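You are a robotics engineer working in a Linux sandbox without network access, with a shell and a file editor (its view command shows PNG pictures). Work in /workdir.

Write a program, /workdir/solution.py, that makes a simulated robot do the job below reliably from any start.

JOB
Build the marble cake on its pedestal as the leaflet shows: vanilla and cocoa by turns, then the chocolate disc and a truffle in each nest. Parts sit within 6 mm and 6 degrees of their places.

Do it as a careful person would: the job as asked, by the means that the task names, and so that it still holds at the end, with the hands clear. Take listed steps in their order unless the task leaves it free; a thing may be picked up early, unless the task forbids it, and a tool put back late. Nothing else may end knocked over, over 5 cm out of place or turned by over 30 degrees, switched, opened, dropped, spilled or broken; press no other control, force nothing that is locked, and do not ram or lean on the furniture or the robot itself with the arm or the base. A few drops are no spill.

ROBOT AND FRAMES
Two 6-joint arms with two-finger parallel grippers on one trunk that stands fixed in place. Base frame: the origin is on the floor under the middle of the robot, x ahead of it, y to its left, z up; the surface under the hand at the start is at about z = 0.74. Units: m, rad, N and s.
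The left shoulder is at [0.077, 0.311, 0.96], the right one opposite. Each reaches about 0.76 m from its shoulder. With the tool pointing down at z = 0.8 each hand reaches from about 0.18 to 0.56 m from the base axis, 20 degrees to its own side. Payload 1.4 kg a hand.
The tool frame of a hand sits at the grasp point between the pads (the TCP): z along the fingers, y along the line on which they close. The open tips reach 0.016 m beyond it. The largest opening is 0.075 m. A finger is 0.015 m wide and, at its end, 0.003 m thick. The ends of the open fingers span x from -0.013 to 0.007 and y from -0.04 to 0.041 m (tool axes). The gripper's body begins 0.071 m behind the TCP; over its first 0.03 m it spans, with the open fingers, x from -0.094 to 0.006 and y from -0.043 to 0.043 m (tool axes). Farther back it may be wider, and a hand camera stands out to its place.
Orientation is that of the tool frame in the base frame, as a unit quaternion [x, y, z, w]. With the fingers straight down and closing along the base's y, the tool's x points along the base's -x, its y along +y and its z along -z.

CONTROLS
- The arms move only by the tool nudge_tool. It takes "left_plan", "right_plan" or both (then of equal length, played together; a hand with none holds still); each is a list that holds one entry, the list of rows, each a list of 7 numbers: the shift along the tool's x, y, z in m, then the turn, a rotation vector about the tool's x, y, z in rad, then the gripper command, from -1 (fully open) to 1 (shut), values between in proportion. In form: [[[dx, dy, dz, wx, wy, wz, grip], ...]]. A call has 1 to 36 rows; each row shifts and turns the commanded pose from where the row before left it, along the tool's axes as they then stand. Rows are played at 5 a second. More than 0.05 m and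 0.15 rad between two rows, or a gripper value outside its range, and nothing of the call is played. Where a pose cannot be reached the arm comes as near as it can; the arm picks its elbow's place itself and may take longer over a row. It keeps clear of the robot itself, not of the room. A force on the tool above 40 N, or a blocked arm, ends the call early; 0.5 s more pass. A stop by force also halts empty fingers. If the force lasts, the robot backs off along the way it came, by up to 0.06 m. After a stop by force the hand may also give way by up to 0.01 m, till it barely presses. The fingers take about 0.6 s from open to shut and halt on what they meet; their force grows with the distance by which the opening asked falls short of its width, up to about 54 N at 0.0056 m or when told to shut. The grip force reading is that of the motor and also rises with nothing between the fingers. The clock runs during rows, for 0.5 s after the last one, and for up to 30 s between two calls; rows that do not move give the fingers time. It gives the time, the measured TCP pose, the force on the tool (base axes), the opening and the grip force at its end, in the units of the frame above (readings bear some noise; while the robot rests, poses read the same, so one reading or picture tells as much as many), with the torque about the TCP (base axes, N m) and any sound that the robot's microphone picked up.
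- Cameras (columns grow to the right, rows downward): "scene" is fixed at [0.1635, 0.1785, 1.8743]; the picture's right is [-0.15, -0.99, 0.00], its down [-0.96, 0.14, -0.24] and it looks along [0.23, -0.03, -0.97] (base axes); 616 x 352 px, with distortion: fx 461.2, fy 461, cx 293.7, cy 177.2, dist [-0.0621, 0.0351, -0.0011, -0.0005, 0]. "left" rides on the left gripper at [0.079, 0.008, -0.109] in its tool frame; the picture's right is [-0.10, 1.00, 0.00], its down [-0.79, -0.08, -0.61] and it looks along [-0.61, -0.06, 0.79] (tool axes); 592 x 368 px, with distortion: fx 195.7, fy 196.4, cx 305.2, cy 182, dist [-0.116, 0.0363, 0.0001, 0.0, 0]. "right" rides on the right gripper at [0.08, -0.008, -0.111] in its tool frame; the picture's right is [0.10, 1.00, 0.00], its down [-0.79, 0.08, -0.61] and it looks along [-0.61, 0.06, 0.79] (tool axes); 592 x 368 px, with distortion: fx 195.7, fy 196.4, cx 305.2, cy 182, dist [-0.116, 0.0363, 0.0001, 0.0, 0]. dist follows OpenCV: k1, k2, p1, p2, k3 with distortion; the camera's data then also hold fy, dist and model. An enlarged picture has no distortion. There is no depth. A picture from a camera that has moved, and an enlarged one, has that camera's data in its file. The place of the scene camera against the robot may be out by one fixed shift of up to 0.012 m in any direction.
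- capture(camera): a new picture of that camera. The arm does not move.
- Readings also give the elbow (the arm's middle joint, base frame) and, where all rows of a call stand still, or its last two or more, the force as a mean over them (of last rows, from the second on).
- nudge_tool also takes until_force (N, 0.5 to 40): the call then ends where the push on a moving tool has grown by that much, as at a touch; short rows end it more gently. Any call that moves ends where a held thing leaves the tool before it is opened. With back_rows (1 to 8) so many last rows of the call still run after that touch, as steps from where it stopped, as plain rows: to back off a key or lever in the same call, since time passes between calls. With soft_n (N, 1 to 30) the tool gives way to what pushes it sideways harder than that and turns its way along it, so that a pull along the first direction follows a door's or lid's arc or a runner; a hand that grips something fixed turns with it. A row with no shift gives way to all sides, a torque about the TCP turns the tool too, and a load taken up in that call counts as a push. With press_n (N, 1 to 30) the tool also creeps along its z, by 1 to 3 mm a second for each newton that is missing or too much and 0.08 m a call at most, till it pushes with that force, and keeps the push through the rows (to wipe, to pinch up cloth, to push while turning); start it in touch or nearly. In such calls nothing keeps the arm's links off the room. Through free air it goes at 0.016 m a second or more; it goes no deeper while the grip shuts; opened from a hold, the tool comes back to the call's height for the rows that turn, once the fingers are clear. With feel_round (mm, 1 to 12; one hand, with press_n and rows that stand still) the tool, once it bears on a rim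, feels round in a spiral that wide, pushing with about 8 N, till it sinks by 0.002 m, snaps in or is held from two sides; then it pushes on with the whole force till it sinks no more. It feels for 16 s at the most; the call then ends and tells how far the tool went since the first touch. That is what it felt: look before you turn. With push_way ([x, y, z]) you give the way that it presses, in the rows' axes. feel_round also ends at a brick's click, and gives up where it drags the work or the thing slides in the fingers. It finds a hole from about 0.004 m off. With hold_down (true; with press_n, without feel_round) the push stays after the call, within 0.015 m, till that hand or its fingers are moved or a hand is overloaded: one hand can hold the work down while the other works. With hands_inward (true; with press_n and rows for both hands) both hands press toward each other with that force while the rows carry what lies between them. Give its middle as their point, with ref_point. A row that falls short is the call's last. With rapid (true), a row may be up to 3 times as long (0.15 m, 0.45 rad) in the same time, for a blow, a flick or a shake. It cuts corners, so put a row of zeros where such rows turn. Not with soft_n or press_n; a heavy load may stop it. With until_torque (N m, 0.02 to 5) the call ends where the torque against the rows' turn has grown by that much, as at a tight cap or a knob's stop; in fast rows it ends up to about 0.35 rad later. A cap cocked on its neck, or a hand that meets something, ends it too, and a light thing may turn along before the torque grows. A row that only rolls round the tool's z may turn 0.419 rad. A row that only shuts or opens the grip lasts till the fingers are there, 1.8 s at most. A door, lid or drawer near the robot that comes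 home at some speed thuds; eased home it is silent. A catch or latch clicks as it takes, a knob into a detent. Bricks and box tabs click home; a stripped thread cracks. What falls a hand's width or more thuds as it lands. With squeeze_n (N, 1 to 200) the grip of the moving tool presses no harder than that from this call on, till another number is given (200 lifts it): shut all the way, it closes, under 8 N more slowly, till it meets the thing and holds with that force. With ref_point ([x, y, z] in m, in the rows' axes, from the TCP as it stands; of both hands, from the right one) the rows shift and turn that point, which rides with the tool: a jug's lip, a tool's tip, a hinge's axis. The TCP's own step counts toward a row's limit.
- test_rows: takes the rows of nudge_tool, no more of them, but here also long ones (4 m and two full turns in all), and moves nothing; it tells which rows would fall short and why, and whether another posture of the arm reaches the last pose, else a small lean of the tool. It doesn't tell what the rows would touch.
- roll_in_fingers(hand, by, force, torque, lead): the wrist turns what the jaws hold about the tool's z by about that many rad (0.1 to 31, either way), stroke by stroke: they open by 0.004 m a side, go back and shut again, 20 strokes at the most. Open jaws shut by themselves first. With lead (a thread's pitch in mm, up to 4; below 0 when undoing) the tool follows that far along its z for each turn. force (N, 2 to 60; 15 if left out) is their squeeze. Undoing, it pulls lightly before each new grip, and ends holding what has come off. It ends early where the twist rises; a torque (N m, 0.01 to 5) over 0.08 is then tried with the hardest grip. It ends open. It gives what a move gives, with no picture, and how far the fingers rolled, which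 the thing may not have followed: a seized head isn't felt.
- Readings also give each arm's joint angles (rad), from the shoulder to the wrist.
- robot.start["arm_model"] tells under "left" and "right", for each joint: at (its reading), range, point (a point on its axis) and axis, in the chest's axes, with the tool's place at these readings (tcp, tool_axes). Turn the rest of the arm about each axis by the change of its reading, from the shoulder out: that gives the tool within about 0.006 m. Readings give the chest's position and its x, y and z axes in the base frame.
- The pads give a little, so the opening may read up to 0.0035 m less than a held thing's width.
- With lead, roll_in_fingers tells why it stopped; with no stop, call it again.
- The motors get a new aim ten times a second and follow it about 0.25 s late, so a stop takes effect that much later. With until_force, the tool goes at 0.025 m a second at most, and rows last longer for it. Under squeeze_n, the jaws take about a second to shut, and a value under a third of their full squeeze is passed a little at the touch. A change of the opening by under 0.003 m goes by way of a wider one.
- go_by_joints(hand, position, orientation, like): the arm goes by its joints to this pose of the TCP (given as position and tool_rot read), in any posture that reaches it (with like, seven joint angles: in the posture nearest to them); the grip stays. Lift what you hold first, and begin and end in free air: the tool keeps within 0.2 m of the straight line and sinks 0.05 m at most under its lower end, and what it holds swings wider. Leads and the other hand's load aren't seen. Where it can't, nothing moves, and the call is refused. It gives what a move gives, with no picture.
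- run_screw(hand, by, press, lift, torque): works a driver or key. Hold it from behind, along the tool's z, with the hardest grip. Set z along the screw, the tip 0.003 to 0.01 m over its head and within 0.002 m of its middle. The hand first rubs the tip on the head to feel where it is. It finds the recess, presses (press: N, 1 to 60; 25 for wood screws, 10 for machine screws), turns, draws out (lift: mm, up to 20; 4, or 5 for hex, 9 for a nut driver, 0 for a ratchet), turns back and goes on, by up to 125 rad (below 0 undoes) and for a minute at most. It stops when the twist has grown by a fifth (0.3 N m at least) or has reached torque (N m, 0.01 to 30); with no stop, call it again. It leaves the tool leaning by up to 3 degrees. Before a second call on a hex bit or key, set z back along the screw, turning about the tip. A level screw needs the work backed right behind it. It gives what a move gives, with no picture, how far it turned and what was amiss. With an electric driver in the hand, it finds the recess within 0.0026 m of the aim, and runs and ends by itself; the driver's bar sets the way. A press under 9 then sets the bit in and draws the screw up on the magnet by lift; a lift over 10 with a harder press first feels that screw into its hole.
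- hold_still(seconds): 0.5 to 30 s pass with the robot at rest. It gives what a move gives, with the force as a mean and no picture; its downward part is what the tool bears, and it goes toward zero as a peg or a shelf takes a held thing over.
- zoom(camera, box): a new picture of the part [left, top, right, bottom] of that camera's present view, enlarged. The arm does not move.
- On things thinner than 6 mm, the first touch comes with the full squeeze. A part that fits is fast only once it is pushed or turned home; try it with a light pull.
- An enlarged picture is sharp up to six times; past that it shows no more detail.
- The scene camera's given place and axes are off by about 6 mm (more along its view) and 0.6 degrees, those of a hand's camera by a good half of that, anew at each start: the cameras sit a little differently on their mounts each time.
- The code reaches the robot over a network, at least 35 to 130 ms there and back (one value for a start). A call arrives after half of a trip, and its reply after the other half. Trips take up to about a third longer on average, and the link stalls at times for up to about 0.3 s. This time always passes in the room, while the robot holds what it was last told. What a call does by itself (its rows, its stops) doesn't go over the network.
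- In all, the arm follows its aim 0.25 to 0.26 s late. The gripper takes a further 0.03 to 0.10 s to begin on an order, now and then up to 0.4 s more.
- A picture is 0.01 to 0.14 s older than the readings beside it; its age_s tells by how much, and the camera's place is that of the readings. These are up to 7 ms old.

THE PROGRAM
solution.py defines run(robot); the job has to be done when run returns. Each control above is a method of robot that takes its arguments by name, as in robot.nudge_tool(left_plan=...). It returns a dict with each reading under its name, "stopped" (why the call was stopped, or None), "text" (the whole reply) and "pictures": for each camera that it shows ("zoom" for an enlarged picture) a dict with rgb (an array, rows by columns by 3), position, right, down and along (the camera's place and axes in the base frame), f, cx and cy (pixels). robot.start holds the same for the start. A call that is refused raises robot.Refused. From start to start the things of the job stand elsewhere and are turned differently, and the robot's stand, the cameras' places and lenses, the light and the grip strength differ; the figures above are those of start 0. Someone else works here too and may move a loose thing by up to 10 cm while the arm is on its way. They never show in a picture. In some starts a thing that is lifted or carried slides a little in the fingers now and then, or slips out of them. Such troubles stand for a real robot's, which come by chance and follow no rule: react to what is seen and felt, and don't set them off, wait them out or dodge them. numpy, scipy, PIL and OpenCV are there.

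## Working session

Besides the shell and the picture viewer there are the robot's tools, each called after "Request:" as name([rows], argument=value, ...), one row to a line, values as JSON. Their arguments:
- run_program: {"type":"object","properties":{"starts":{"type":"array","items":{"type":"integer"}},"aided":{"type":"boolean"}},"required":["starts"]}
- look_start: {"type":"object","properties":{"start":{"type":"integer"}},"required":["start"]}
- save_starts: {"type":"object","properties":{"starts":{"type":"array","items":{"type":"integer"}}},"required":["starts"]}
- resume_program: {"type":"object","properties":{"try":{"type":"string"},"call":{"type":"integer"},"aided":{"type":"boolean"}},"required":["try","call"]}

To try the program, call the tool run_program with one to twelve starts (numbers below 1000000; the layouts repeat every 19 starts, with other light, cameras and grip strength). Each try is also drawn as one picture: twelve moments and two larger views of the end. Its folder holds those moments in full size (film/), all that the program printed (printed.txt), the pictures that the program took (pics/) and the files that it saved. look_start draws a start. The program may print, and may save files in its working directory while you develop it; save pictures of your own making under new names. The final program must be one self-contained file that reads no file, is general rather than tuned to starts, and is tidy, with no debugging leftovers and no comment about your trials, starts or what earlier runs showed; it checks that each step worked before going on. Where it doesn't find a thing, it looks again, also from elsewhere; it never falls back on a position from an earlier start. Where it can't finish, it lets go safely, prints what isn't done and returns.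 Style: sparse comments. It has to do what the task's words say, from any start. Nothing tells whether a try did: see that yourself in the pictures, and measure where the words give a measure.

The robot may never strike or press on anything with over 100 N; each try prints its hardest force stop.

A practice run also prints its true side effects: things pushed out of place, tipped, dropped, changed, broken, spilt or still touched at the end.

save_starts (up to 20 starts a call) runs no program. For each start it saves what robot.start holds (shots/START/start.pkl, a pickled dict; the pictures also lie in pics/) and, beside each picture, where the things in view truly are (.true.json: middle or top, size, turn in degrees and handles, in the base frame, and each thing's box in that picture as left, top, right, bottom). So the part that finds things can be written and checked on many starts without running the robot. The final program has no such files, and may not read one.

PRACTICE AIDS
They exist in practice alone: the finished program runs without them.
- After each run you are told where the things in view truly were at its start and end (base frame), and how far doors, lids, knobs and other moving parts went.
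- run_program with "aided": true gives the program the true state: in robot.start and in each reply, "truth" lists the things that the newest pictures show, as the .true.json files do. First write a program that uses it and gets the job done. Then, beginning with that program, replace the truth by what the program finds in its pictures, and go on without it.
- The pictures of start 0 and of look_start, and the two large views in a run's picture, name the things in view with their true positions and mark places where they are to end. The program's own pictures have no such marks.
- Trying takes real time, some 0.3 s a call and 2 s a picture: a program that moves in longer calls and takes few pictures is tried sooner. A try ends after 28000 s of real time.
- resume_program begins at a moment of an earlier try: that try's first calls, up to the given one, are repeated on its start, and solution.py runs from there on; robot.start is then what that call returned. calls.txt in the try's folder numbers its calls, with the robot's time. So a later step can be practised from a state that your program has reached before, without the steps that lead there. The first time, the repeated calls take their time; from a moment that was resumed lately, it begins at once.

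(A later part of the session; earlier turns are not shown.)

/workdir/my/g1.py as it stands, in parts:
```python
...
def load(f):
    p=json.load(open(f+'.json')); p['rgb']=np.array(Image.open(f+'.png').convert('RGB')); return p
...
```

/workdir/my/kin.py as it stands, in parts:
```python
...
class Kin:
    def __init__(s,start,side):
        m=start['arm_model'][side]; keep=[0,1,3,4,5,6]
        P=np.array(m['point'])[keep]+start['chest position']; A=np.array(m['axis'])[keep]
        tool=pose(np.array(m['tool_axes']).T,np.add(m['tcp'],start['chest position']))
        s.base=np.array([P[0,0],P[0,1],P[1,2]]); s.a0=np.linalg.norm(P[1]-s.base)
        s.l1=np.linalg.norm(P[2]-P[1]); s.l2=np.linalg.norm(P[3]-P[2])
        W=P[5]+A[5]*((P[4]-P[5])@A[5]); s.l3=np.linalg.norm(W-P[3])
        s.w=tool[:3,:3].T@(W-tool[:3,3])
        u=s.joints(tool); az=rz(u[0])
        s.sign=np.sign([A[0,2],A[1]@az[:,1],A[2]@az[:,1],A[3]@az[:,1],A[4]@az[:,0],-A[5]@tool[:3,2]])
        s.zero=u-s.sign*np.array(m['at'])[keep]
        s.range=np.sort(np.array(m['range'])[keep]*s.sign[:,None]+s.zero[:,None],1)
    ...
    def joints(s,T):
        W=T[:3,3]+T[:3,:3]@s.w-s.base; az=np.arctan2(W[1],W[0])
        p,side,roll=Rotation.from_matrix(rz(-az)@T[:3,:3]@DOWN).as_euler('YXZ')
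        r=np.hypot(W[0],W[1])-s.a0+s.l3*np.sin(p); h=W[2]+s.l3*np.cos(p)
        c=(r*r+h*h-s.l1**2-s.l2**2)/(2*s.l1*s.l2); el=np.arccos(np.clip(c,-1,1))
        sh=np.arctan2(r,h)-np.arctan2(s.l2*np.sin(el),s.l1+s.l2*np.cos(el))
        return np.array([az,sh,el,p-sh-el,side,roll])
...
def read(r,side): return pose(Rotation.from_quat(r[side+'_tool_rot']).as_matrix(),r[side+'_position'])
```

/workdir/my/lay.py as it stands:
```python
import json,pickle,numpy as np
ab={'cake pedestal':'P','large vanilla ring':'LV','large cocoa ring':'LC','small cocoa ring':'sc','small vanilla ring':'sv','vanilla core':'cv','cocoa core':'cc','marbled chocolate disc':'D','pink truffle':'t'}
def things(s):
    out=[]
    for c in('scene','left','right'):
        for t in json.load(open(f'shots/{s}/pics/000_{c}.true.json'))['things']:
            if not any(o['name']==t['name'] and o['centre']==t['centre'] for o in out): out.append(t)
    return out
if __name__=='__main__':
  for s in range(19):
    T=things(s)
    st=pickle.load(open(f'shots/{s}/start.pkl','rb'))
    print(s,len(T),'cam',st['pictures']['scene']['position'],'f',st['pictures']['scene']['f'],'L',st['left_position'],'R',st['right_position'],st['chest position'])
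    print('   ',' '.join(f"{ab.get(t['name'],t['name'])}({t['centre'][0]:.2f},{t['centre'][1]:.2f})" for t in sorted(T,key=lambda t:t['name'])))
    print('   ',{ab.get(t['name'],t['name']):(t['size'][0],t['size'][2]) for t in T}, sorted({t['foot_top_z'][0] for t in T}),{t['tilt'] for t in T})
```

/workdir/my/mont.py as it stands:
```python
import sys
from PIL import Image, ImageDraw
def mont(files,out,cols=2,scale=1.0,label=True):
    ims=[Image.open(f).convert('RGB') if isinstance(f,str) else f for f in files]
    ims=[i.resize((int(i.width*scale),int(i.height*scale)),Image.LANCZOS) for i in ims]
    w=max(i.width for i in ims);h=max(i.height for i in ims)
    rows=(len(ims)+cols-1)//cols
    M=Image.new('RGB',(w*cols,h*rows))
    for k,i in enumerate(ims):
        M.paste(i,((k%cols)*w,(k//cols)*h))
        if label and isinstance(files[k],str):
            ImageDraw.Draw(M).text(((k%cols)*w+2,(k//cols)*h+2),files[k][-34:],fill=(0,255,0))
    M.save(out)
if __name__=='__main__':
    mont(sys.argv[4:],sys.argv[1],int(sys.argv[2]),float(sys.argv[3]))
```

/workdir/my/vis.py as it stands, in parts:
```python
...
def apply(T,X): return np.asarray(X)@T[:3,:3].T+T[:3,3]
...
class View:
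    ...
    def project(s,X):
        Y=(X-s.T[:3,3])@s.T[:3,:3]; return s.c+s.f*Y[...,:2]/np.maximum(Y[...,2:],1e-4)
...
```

View /workdir/my/a.png

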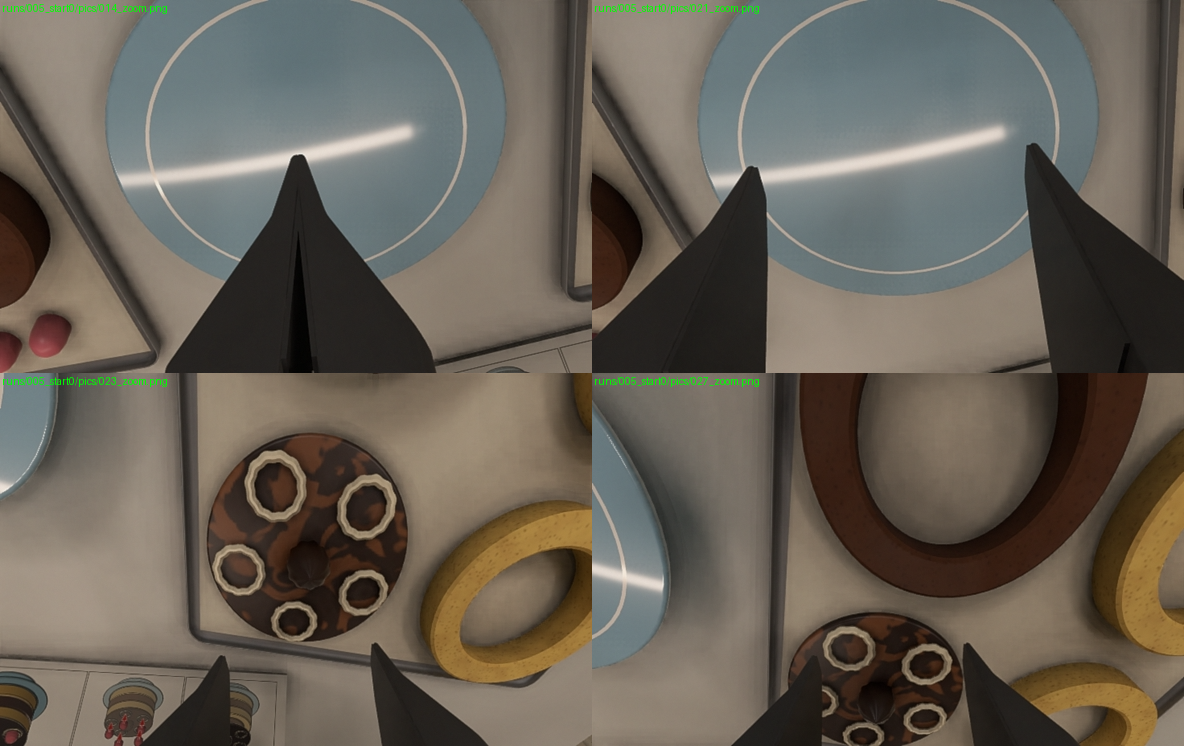

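View /workdir/runs/005_start0/film.png

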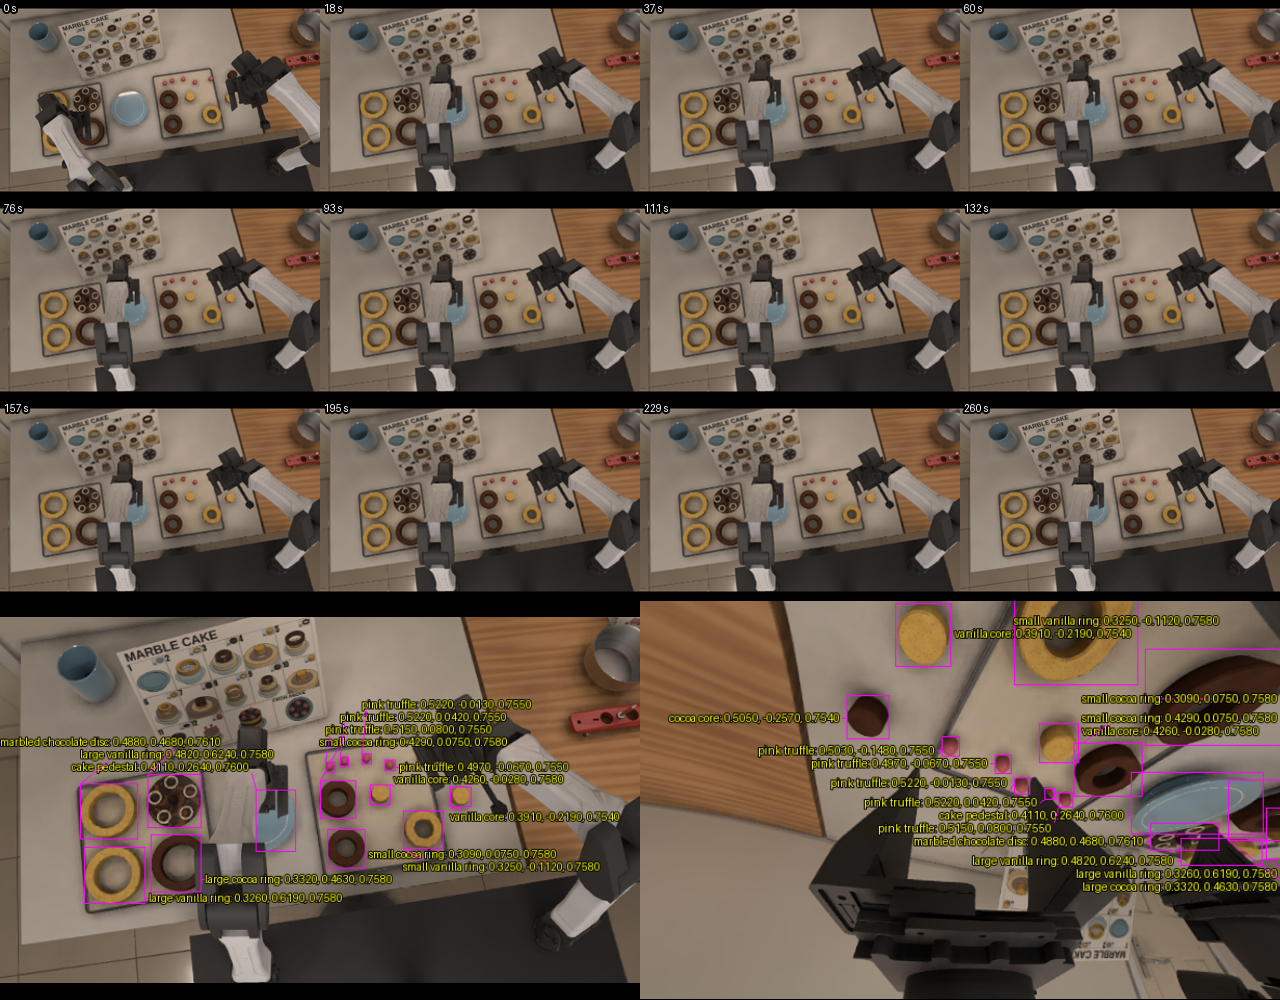

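```bash
cd /workdir; df -h . | tail -1; du -sh runs shots; python - <<'E'
import sys,pickle; sys.path.insert(0,'my')
from kin import *
np.set_printoptions(precision=3,suppress=True,linewidth=200)
for s in range(0,19,2):
    st=pickle.load(open(f'shots/{s}/start.pkl','rb'))
    print(s,[(p['rgb'].shape[:2],p['f'],p['cx'],p['cy'],p['dist'][:2]) for p in (st['pictures']['left'],st['pictures']['right'])])
for side in('left','right'):
    K=Kin(st,side); print(K.range.T,K.base,K.w, K.joints(read(st,side)))
print(st.keys())
st,log=pickle.load(open('runs/005_start21/log.pkl','rb')); print(log[3]['r']); p=st['pictures']['left']; print(p['f'],p['cx'],p['cy'])
E
python my/mont.py my/a.png 3 1.0 shots/{0,6,7,9,11,14,16,18,4}/pics/000_scene.png
```

```text
/dev/vda        252G  1.7G   80G   3% /
318M	runs
52M	shots
0 [((368, 592), 195.7, 305.2, 182.0, array([-0.116,  0.036])), ((368, 592), 195.7, 305.2, 182.0, array([-0.116,  0.036]))]
2 [((368, 592), 195.7, 305.2, 182.0, array([-0.116,  0.036])), ((368, 592), 195.7, 305.2, 182.0, array([-0.116,  0.036]))]
4 [((368, 592), 195.7, 305.2, 182.0, array([-0.116,  0.036])), ((368, 592), 195.7, 305.2, 182.0, array([-0.116,  0.036]))]
6 [((368, 592), 195.7, 305.2, 182.0, array([-0.116,  0.036])), ((368, 592), 195.7, 305.2, 182.0, array([-0.116,  0.036]))]
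8 [((368, 592), 195.7, 305.2, 182.0, array([-0.116,  0.036])), ((368, 592), 195.7, 305.2, 182.0, array([-0.116,  0.036]))]
10 [((368, 592), 195.7, 305.2, 182.0, array([-0.116,  0.036])), ((368, 592), 195.7, 305.2, 182.0, array([-0.116,  0.036]))]
12 [((368, 592), 195.7, 305.2, 182.0, array([-0.116,  0.036])), ((368, 592), 195.7, 305.2, 182.0, array([-0.116,  0.036]))]
14 [((368, 592), 195.7, 305.2, 182.0, array([-0.116,  0.036])), ((368, 592), 195.7, 305.2, 182.0, array([-0.116,  0.036]))]
16 [((368, 592), 195.7, 305.2, 182.0, array([-0.116,  0.036])), ((368, 592), 195.7, 305.2, 182.0, array([-0.116,  0.036]))]
18 [((368, 592), 195.7, 305.2, 182.0, array([-0.116,  0.036])), ((368, 592), 195.7, 305.2, 182.0, array([-0.116,  0.036]))]
[[-3.02  -1.536 -0.206 -4.437 -1.536 -2.059]
 [ 2.583  2.06   2.814 -1.365  1.536  2.06 ]] [0.06 0.3  0.96] [-0.044 -0.    -0.166] [ 0.562  0.107  1.512 -1.616  0.002 -0.552]
[[-2.583 -1.536 -0.206 -4.437 -1.536 -2.059]
 [ 3.019  2.06   2.814 -1.365  1.536  2.06 ]] [ 0.06 -0.3   0.96] [-0.044 -0.    -0.166] [ 0.47   0.16   1.338 -1.497  0.013 -0.462]
dict_keys(['stopped', 'text', 'time', 'left_position', 'left_tool_rot', 'left_force', 'left_ft_torque', 'left_opening', 'left_grip_force', 'left_joint angles', 'left_elbow', 'right_position', 'right_tool_rot', 'right_force', 'right_ft_torque', 'right_opening', 'right_grip_force', 'right_joint angles', 'right_elbow', 'chest position', 'chest axes', 'pictures', 'arm_model'])
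{'stopped': None, 'text': "time: 7.2\nleft_position: [0.2815, 0.4333, 1.0021]\nleft_tool_rot: [-0.007, 1.0, 0.004, -0.008]\nleft_force: [0.0, 0.2, 0.8]\nleft_mean force: [0.22, -0.17, -0.18]\nleft_ft_torque: [0.01, 0.0, 0.0]\nleft_opening: 0.0748\nleft_grip_force: 0.1\nleft_joint angles: [-0.461, 0.108, 0.0, 1.627, 1.419, 1.583, -0.447]\nleft_elbow: [0.1044, 0.3236, 1.2212]\nright_position: [0.4275, -0.1503, 0.9084]\nright_tool_rot: [-0.184, 0.97, 0.034, 0.152]\nright_force: [0.8, 0.8, 0.2]\nright_mean force: [0.25, 0.22, 1.05]\nright_ft_torque: [0.01, 0.07, -0.02]\nright_opening: 0.049\nright_grip_force: 0.1\nright_joint angles: [0.382, 0.382, 0.0, 1.646, 0.799, 1.564, 0.009]\nright_elbow: [0.1663, -0.2567, 1.2054]\nright joints allow a turn about the tool's z of: [2.094, -2.094]\nchest position: [-0.0001, 0.0001, 0.96]\nchest axes: [[1.0, 0.0, 0.0], [0.0, 1.0, 0.0], [0.0, 0.0, 1.0]]", 'time': 7.2, 'left_position': [0.2815, 0.4333, 1.0021], 'left_tool_rot': [-0.007, 1.0, 0.004, -0.008], 'left_force': [0.0, 0.2, 0.8], 'left_mean force': [0.22, -0.17, -0.18], 'left_ft_torque': [0.01, 0.0, 0.0], 'left_opening': 0.0748, 'left_grip_force': 0.1, 'left_joint angles': [-0.461, 0.108, 0.0, 1.627, 1.419, 1.583, -0.447], 'left_elbow': [0.1044, 0.3236, 1.2212], 'right_position': [0.4275, -0.1503, 0.9084], 'right_tool_rot': [-0.184, 0.97, 0.034, 0.152], 'right_force': [0.8, 0.8, 0.2], 'right_mean force': [0.25, 0.22, 1.05], 'right_ft_torque': [0.01, 0.07, -0.02], 'right_opening': 0.049, 'right_grip_force': 0.1, 'right_joint angles': [0.382, 0.382, 0.0, 1.646, 0.799, 1.564, 0.009], 'right_elbow': [0.1663, -0.2567, 1.2054], "right joints allow a turn about the tool's z of": [2.094, -2.094], 'chest position': [-0.0001, 0.0001, 0.96], 'chest axes': [[1.0, 0.0, 0.0], [0.0, 1.0, 0.0], [0.0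, 0.0, 1.0]], 'pictures': {}}
195.7 305.2 182.0
```

View /workdir/my/a.png

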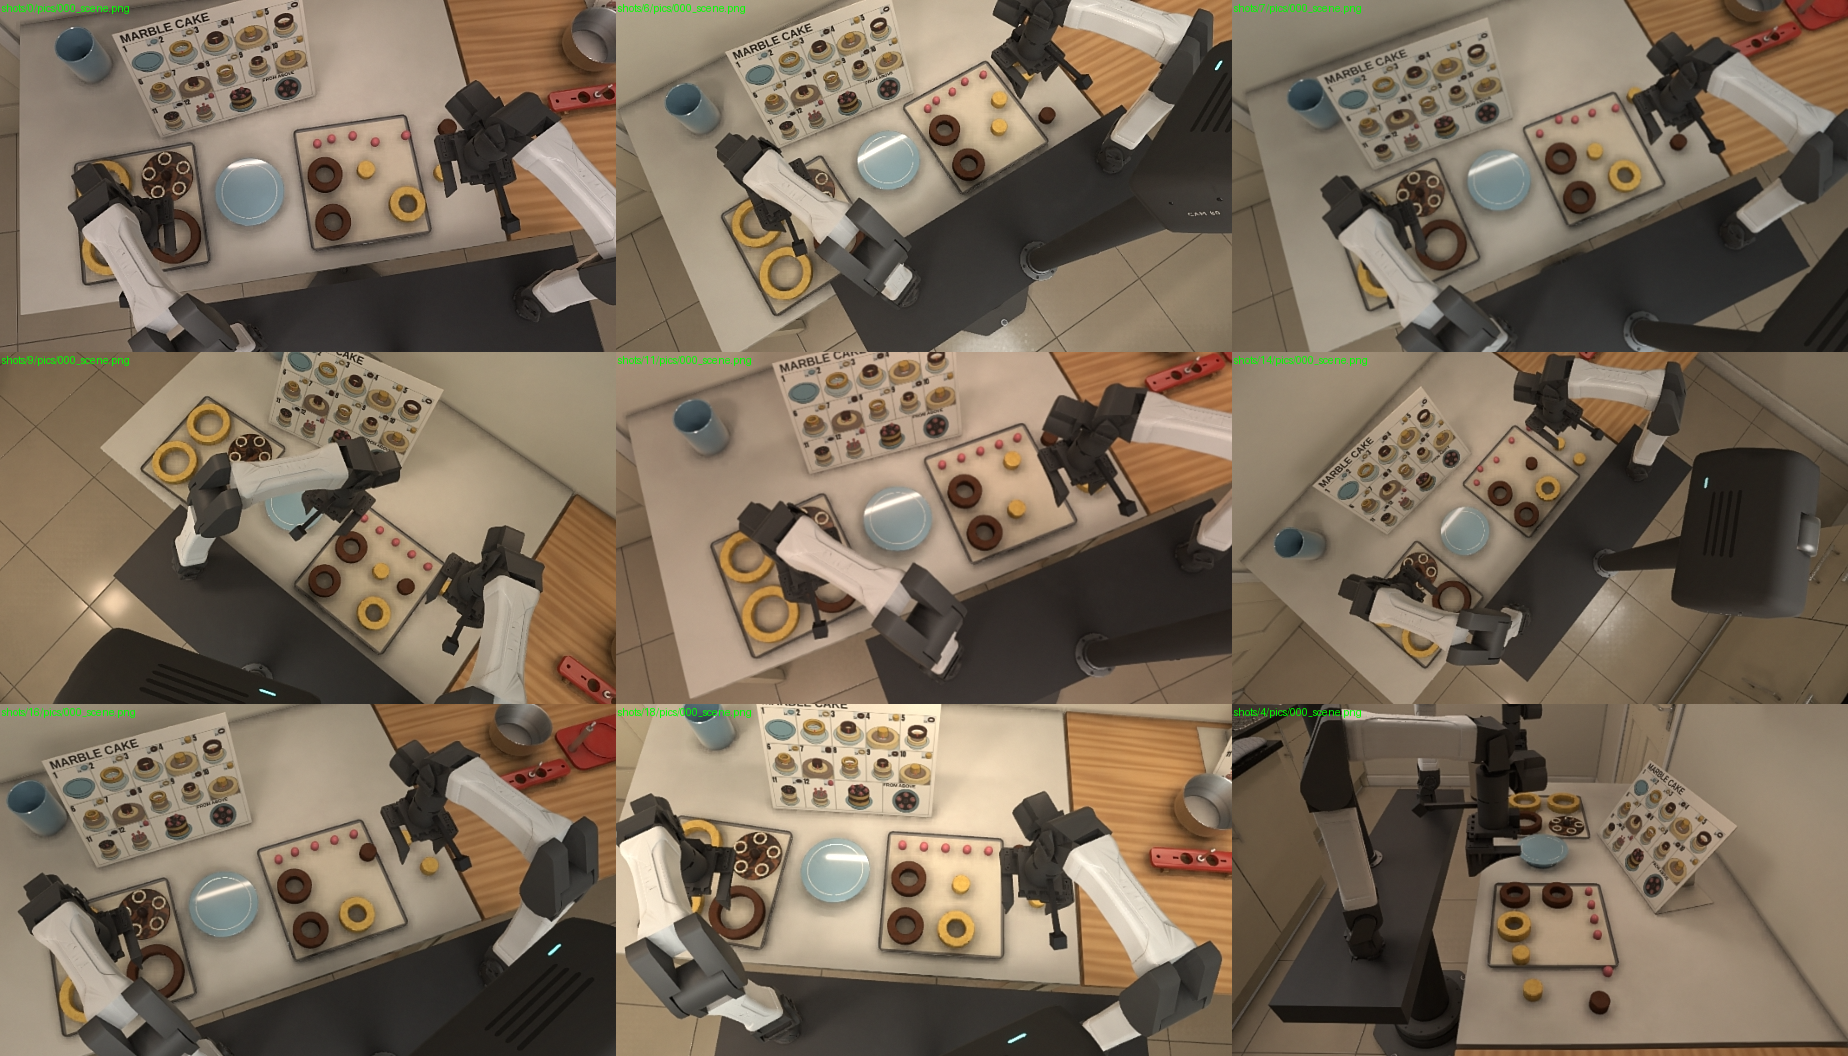

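```bash
cd /workdir; cat > my/p1.py <<'E'
import sys,pickle,itertools; sys.path.insert(0,'my')
from vis import *; from mont import *
def box(im,v,T,lo,hi,k,col):
    C=np.array(list(itertools.product(*zip(lo,hi)))); uv=(v.project(apply(T,C))+.5)*k
    for i in range(8):
        for j in(1,2,4):
            if not i&j: cv2.line(im,tuple(uv[i].astype(int)),tuple(uv[i+j].astype(int)),col,1)
out=[]
for s in(4,8,3,11):
    st=pickle.load(open(f'shots/{s}/start.pkl','rb')); v=View(st['pictures']['scene']); k=1.6
    im=cv2.resize((255*(v.rgb/255)**.6).astype(np.uint8),None,fx=k,fy=k,interpolation=cv2.INTER_CUBIC)
    box(im,v,np.eye(4),(-.08,-.43,.86),(.14,.43,.895),k,(0,255,0))
    for side in('left','right'):
        T=read(st,side); box(im,v,T,(.065,-.025,-.14),(.11,.025,-.09),k,(255,0,0)); box(im,v,T,(-.094,-.05,-.101),(.006,.05,-.071),k,(255,255,0))
    out.append(Image.fromarray(im))
mont(out,'my/a.png',2)
E
python my/p1.py
```

```text
(no output)
```

View /workdir/my/a.png

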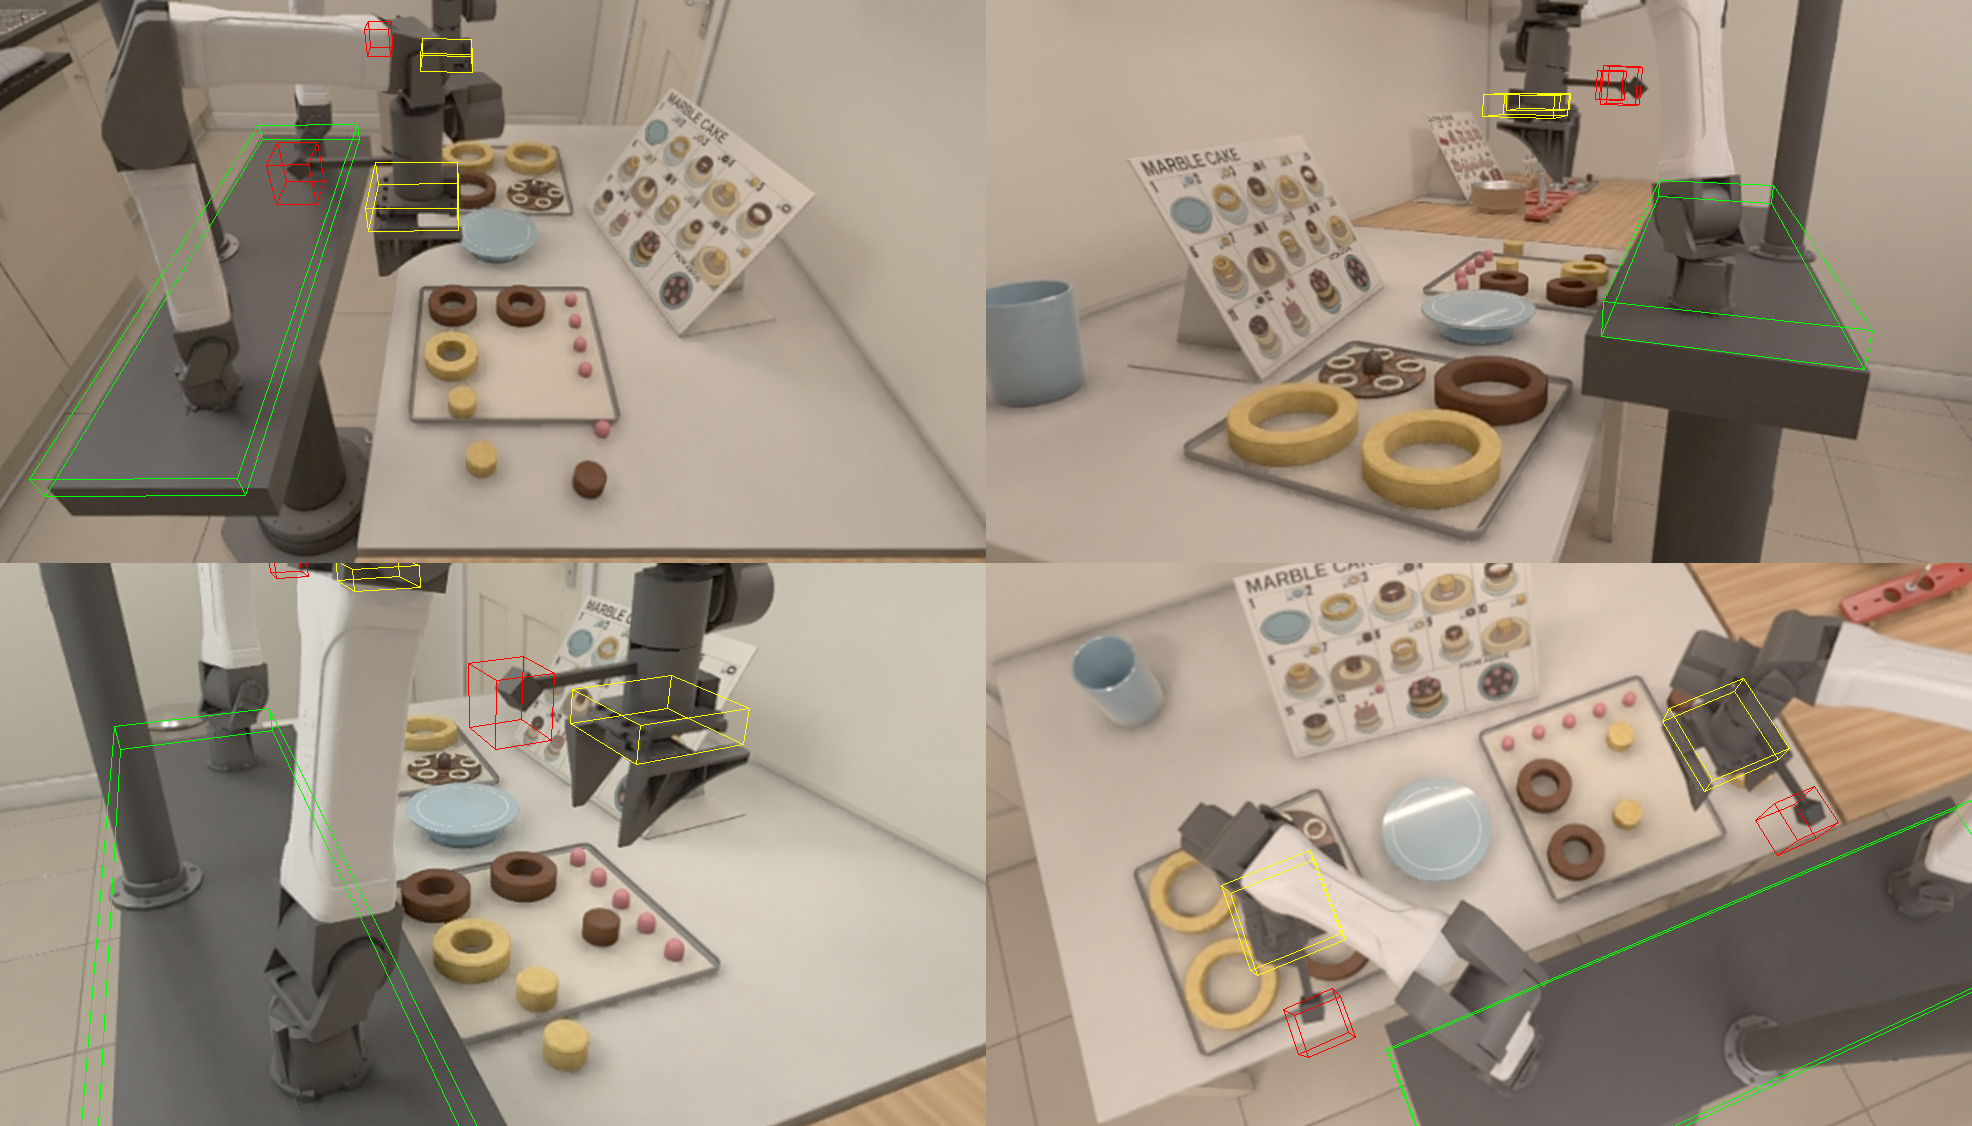

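```bash
mkdir -p /workdir/src; cd /workdir/src
cat > 1_geo.py <<'E'
"""Builds the marble cake with the left hand; the right hand passes on what lies out of its reach.

The hand cameras follow the outline of every part, and one Kalman filter holds the places of
the parts together with the errors of both arms' readings.
"""
import itertools
from collections import namedtuple

import cv2
import numpy as np
from numpy.linalg import inv, norm
from scipy.spatial.transform import Rotation

TABLE = 0.74
DOWN = np.diag([-1.0, 1.0, -1.0])
UP = np.array([0.0, 0.0, 1.0])
PLAIN, VANILLA, COCOA, MARBLED, PINK, BLUE, BLACK = range(7)
COLOUR_NAMES = ("plain", "vanilla", "cocoa", "chocolate", "pink", "blue", "black")


class Setback(Exception):
    """A step did not work out and may be tried again."""


# Geometry. A twist is a shift of a frame's origin followed by a rotation vector, in base axes.

def rot(vector):
    return cv2.Rodrigues(np.array(vector, float))[0]


def rx(angle):
    return rot([angle, 0, 0])


def ry(angle):
    return rot([0, angle, 0])


def rz(angle):
    return rot([0, 0, angle])


def pose(axes=np.eye(3), origin=(0, 0, 0)):
    frame = np.eye(4)
    frame[:3, :3], frame[:3, 3] = axes, origin
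    return frame


def apply(frame, points):
    return np.asarray(points) @ frame[:3, :3].T + frame[:3, 3]


def unit(vectors):
    return vectors / (norm(vectors, axis=-1, keepdims=True) + 1e-12)


def twist(goal, start):
    turn = Rotation.from_matrix(goal[:3, :3] @ start[:3, :3].T).as_rotvec()
    return np.r_[goal[:3, 3] - start[:3, 3], turn]


def shifted(frame, by):
    return pose(rot(by[3:]) @ frame[:3, :3], frame[:3, 3] + by[:3])


def raised(frame, height):
    return pose(frame[:3, :3], frame[:3, 3] + height * UP)


def carried(lever):
    """Maps a twist to the twist of a point that rides along at that lever."""
    matrix = np.eye(6)
    matrix[:3, 3:] = [[0, lever[2], -lever[1]], [-lever[2], 0, lever[0]], [lever[1], -lever[0], 0]]
    return matrix


def lean(frame):
    return np.arccos(np.clip(frame[2, 2], -1, 1))


def leaning(axis):
    """The shortest rotation that takes the vertical to that axis."""
    return rot(unit(np.cross(UP, axis)) * np.arccos(np.clip(axis[2], -1, 1)))


def apart(a, b):
    return norm(a[:2, 3] - b[:2, 3])


def ramp(value, zero, one):
    return np.clip((value - zero) / (one - zero), 0, 1)


# Shapes. A thing's frame lies in the middle of its underside.

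class Solid:
    """A closed (radius, height) profile in mm, turned about an upright axis."""

    def __init__(self, profile, count, plain=False, at=(0, 0, 0)):
        self.corners = np.array(profile) / 1000
        self.sides = np.roll(self.corners, -1, 0) - self.corners
        self.normals = unit(self.sides[:, ::-1] * [1, -1])
        self.count, self.plain, self.at = count, plain, np.array(at)
        radii, heights = self.corners.T
        self.middle = UP * (heights.min() + heights.max()) / 2
        self.bound = np.hypot(radii, heights - self.middle[2]).max()

    def contour(self, eye):
        """Points where the surface turns away from the eye, and the way outward at each."""
        eye = eye - self.at
        away, bearing = max(np.hypot(*eye[:2]), 1e-9), np.arctan2(eye[1], eye[0])
        (r, z), (nr, nz) = self.corners.T, self.normals.T
        angles = np.arange(self.count) * 2 * np.pi / self.count
        facing = nr * (away * np.cos(angles - bearing)[:, None] - r) + nz * (eye[2] - z) > 0
        i, k = np.nonzero((facing != np.roll(facing, 1, 1)) & (r > 0))
        out = np.c_[np.cos(angles[i]), np.sin(angles[i])]
        points = np.c_[out * r[k, None], z[k]]
        normals = unit(np.cross(np.c_[-out[:, 1], out[:, 0], 0 * k], points - eye))
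        mean = (self.normals + np.roll(self.normals, 1, 0))[k]
        normals *= np.sign(np.sum(normals * np.c_[out * mean[:, :1], mean[:, 1]], 1))[:, None]
        rows = [np.c_[points, normals]]
        spacing = 2 * np.pi * r.max() / self.count
        for k in np.nonzero((abs(nr) > 1e-6) & (r + self.sides[:, 0] / 2 > 0))[0]:
            cosine = (r[k] - nz[k] * (eye[2] - z[k]) / nr[k]) / away
            count = round(norm(self.sides[k]) / spacing) if abs(cosine) < 1 else 0
            for j, sign in itertools.product(range(count), (1, -1)):
                radius, height = self.corners[k] + self.sides[k] * (j + 0.5) / count
                angle = bearing + sign * np.arccos(cosine)
                c, s = np.cos(angle), np.sin(angle)
                rows.append([radius * c, radius * s, height, nr[k] * c, nr[k] * s, nz[k]])
        rows = np.vstack(rows)
        return rows[:, :3] + self.at, rows[:, 3:]

    def cast(self, eye, rays):
        """Distance along each ray to the surface."""
        eye = eye - self.at
        depths = np.full(len(rays), np.inf)
        middle = self.middle - eye
        near = middle @ middle - (rays @ middle) ** 2 < self.bound ** 2
        if not near.any():
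            return depths
        flat, rise = rays[near, :2], rays[near, 2:]
        a, b, c = np.sum(flat ** 2, 1)[:, None], flat @ eye[:2, None], eye[:2] @ eye[:2]
        (r, z), (dr, dz) = self.corners.T, self.sides.T
        with np.errstate(all="ignore"):
            to_plane = (z - eye[2]) / rise
            on_plane = (np.sqrt(a * to_plane ** 2 + 2 * b * to_plane + c) - r) / dr
            p, q = r + dr / dz * (eye[2] - z), dr / dz * rise
            a, b, c = a - q * q, b - p * q, c - p * p
            to_cone = (-b - np.sign(dz) * np.sqrt(b * b - a * c)) / a
            depth = np.where(dz == 0, to_plane, to_cone)
            share = np.where(dz == 0, on_plane, (eye[2] + to_cone * rise - z) / dz)
        hit = (share >= 0) & (share <= 1) & (depth > 0)
        depths[near] = np.where(hit, depth, np.inf).min(1)
        return depths


def ring(hole, radius, count):
    inner = [(hole + 2.2, 28), (hole, 25.8), (hole, 1.7), (hole + 1.7, 0)] if hole else [(0, 28), (0, 0)]
    return Solid([(radius - 1.7, 0), (radius, 1.7), (radius, 25.8), (radius - 2.2, 28)] + inner, count)


class Kind:
    """A sort of thing: its look, its bulk as tubes (hole, radius, height) and how it is handled.

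    It is pinched over a width at a distance from its axis, with the fingertips at a height
    and the pads bearing a depth above them. Its seat has a rim; it is let go at the release height.
    """

    def __init__(self, name, solids, tubes, pinch=(0, 0, 0, 0), rim=0, release=0):
        self.name, self.solids, self.tubes = name, solids, np.array(tubes) / 1000
        self.hole, self.radius, self.height = self.tubes[0]
        self.top = self.tubes[:, 2].max()
        self.width, self.off_axis, self.tips, self.depth = np.array(pinch) / 1000
        self.rim, self.release = rim / 1000, release / 1000


NESTS = [rz(k * 2 * np.pi / 5) @ [0.046, 0, 0] for k in range(5)]
NEST_PROFILE = [(13.2, 7), (16.1, 7), (17.3, 8.4), (16.1, 10.3), (13.2, 10.3), (12, 8.4)]
DISC_PROFILE = [(0, 0), (65.5, 0), (66, 1), (66, 3.8), (64.8, 5), (12.5, 5), (12.5, 19), (9, 27), (0, 35)]
DOME_PROFILE = [(10.6 * np.cos(a), 11 + 11.3 * np.sin(a)) for a in np.arange(8) * np.pi / 16]

PEDESTAL = Kind("pedestal", [Solid([(0, 30), (60, 30), (81, 35), (84, 38.5), (83, 40), (0, 40)], 120),
                             Solid([(65.8, 40), (67.3, 40), (67.3, 40.1), (65.8, 40.1)], 48, True)],
                [(0, 84, 40)])
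LARGE = Kind("large ring", [ring(44.5, 65, 96)], [(44.5, 65, 28)], (20.5, 54.75, 10, 14), 0, 1)
SMALL = Kind("small ring", [ring(22.8, 43, 72)], [(23, 43, 28)], (20, 33, 18, 7), 28, 12)
CORE = Kind("core", [ring(0, 21.4, 60)], [(0, 21.4, 28)], (42.8, 0, 18, 5), 28, 12)
DISC = Kind("disc", [Solid(DISC_PROFILE, 96)] + [Solid(NEST_PROFILE, 20, True, at) for at in NESTS],
            [(0, 66, 10.4), (0, 12.5, 35)], (25, 0, 10, 4), 0, 1)
TRUFFLE = Kind("truffle", [Solid([(0, 0), (10.6, 0), *DOME_PROFILE, (0, 22.3)], 48)],
               [(0, 10.6, 22.3)], (21.5, 0, 5.5, 3), 5.4, 1.5)

RECIPE = [(LARGE, VANILLA), (SMALL, COCOA), (CORE, VANILLA),
          (LARGE, COCOA), (SMALL, VANILLA), (CORE, COCOA),
          (LARGE, VANILLA), (SMALL, COCOA), (CORE, VANILLA),
          (DISC, MARBLED)] + [(TRUFFLE, PINK)] * len(NESTS)


class Thing:
    def __init__(self, kind, colour):
        self.kind, self.colour = kind, colour
        self.pose = None
        self.slot = None

    def __str__(self):
        return f"{self.kind.name} ({COLOUR_NAMES[self.colour]})"


# Sections of a finger in the tool frame: z, the span in x, the span in y beyond the pad.
FINGER = [(0.016, (-0.008, 0.0057), (0, 0.003)), (-0.011, (-0.030, 0.006), (0, 0.008)),
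          (-0.055, (-0.070, 0.006), (0.002, 0.022)), (-0.067, (-0.094, 0.006), (0.002, 0.022))]
FINGER_EDGE = np.array([(-36, 1, -19), (-7.9, 0, 16), (5.7, 0, 16), (5.8, 2.7, 16),
                        (5.85, 7.5, -11.3), (6.2, 15.8, -32)]) / 1000
BODY = np.array(list(itertools.product(np.linspace(-0.094, 0.006, 5), np.linspace(-0.06, 0.06, 5),
                                       (-0.068, -0.13))))
CAMERA = np.array(list(itertools.product((0.04, 0.075, 0.11), (-0.024, 0, 0.024), (-0.105, -0.14))))


def finger_pieces(opening):
    """Pairs of neighbouring sections of both fingers, four corners each."""
    for sign in (-1, 1):
        cuts = np.array([[(x, sign * (opening / 2 + y), z) for x in xs for y in ys] for z, xs, ys in FINGER])
        yield from zip(cuts, cuts[1:])


def hand_points(opening):
    points = [BODY, CAMERA]
    for (low, high), share in itertools.product(finger_pieces(opening), (0, 0.25, 0.5, 0.75)):
        cut = low + share * (high - low)
        points += [cut, (cut[:2] + cut[2:]) / 2]
    return np.vstack(points)


E
cat > 2_vis.py <<'E'
# Seeing.

WIDE, CLOSE = [130, 0, 480, 218], [195, 85, 415, 222]
Outline = namedtuple("Outline", "points normals inner outer")
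Match = namedtuple("Match", "step prior cov share count")


def white_level(rgb):
    """The colour that the light grey table has in this camera."""
    pixels = rgb[::3, ::3].reshape(-1, 3) + 1.0
    hues = np.log(pixels[:, :2] / pixels[:, 1:])
    bright = (pixels[:, 1] > np.median(pixels[:, 1])) & (pixels.max(1) < 250)
    hue = np.array([0.08, 0.08])
    for width in (0.25, 0.12, 0.06, 0.06):
        off = norm(hues - hue, axis=1)
        grey = bright & (off <= max(width, np.percentile(off[bright], 10)))
        hue = np.median(hues[grey], 0)
    return np.median(pixels[grey, 1]) * np.exp([hue[0], 0, -hue[1]])


def likeness(pixels, colour):
    """From 0 to 1, how well white-balanced pixels fit a colour."""
    logs = np.log(pixels + 0.02)
    red, yellow, level = logs[..., 0] - logs[..., 1], logs[..., 1] - logs[..., 2], pixels[..., 1]
    if colour == VANILLA:
        return ramp(yellow, 0.22, 0.42) * ramp(yellow - 1.3 * red, 0, 0.15)
    if colour == COCOA:
        brown = ramp(1.3 * red - yellow, -0.05, 0.1) * ramp(yellow / np.maximum(red, 0.1), 0, 0.2)
        return ramp(red, 0.14, 0.28) * brown * ramp(level, 0.6, 0.45)
    if colour == MARBLED:
        return np.maximum(likeness(pixels, COCOA), ramp(level, 0.42, 0.3))
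    if colour == PINK:
        return ramp(red, 0.22, 0.42) * ramp(yellow, 0.1, 0) * ramp(pixels[..., 0], 0.25, 0.4)
    if colour == BLUE:
        return ramp(-red - yellow, 0.12, 0.28)
    return ramp(pixels.max(-1), 0.5, 0.4) * ramp(np.hypot(red, yellow), 0.25, 0.15)


def alike(a, b):
    return np.where(a == MARBLED, COCOA, a) == np.where(b == MARBLED, COCOA, b)


def camera_pose(picture):
    left, _, right = np.linalg.svd(np.transpose([picture["right"], picture["down"], picture["along"]]))
    return pose(left @ right, picture["position"])


def cast(things, eye, rays):
    """Depth, colour and index of the thing that each ray meets first."""
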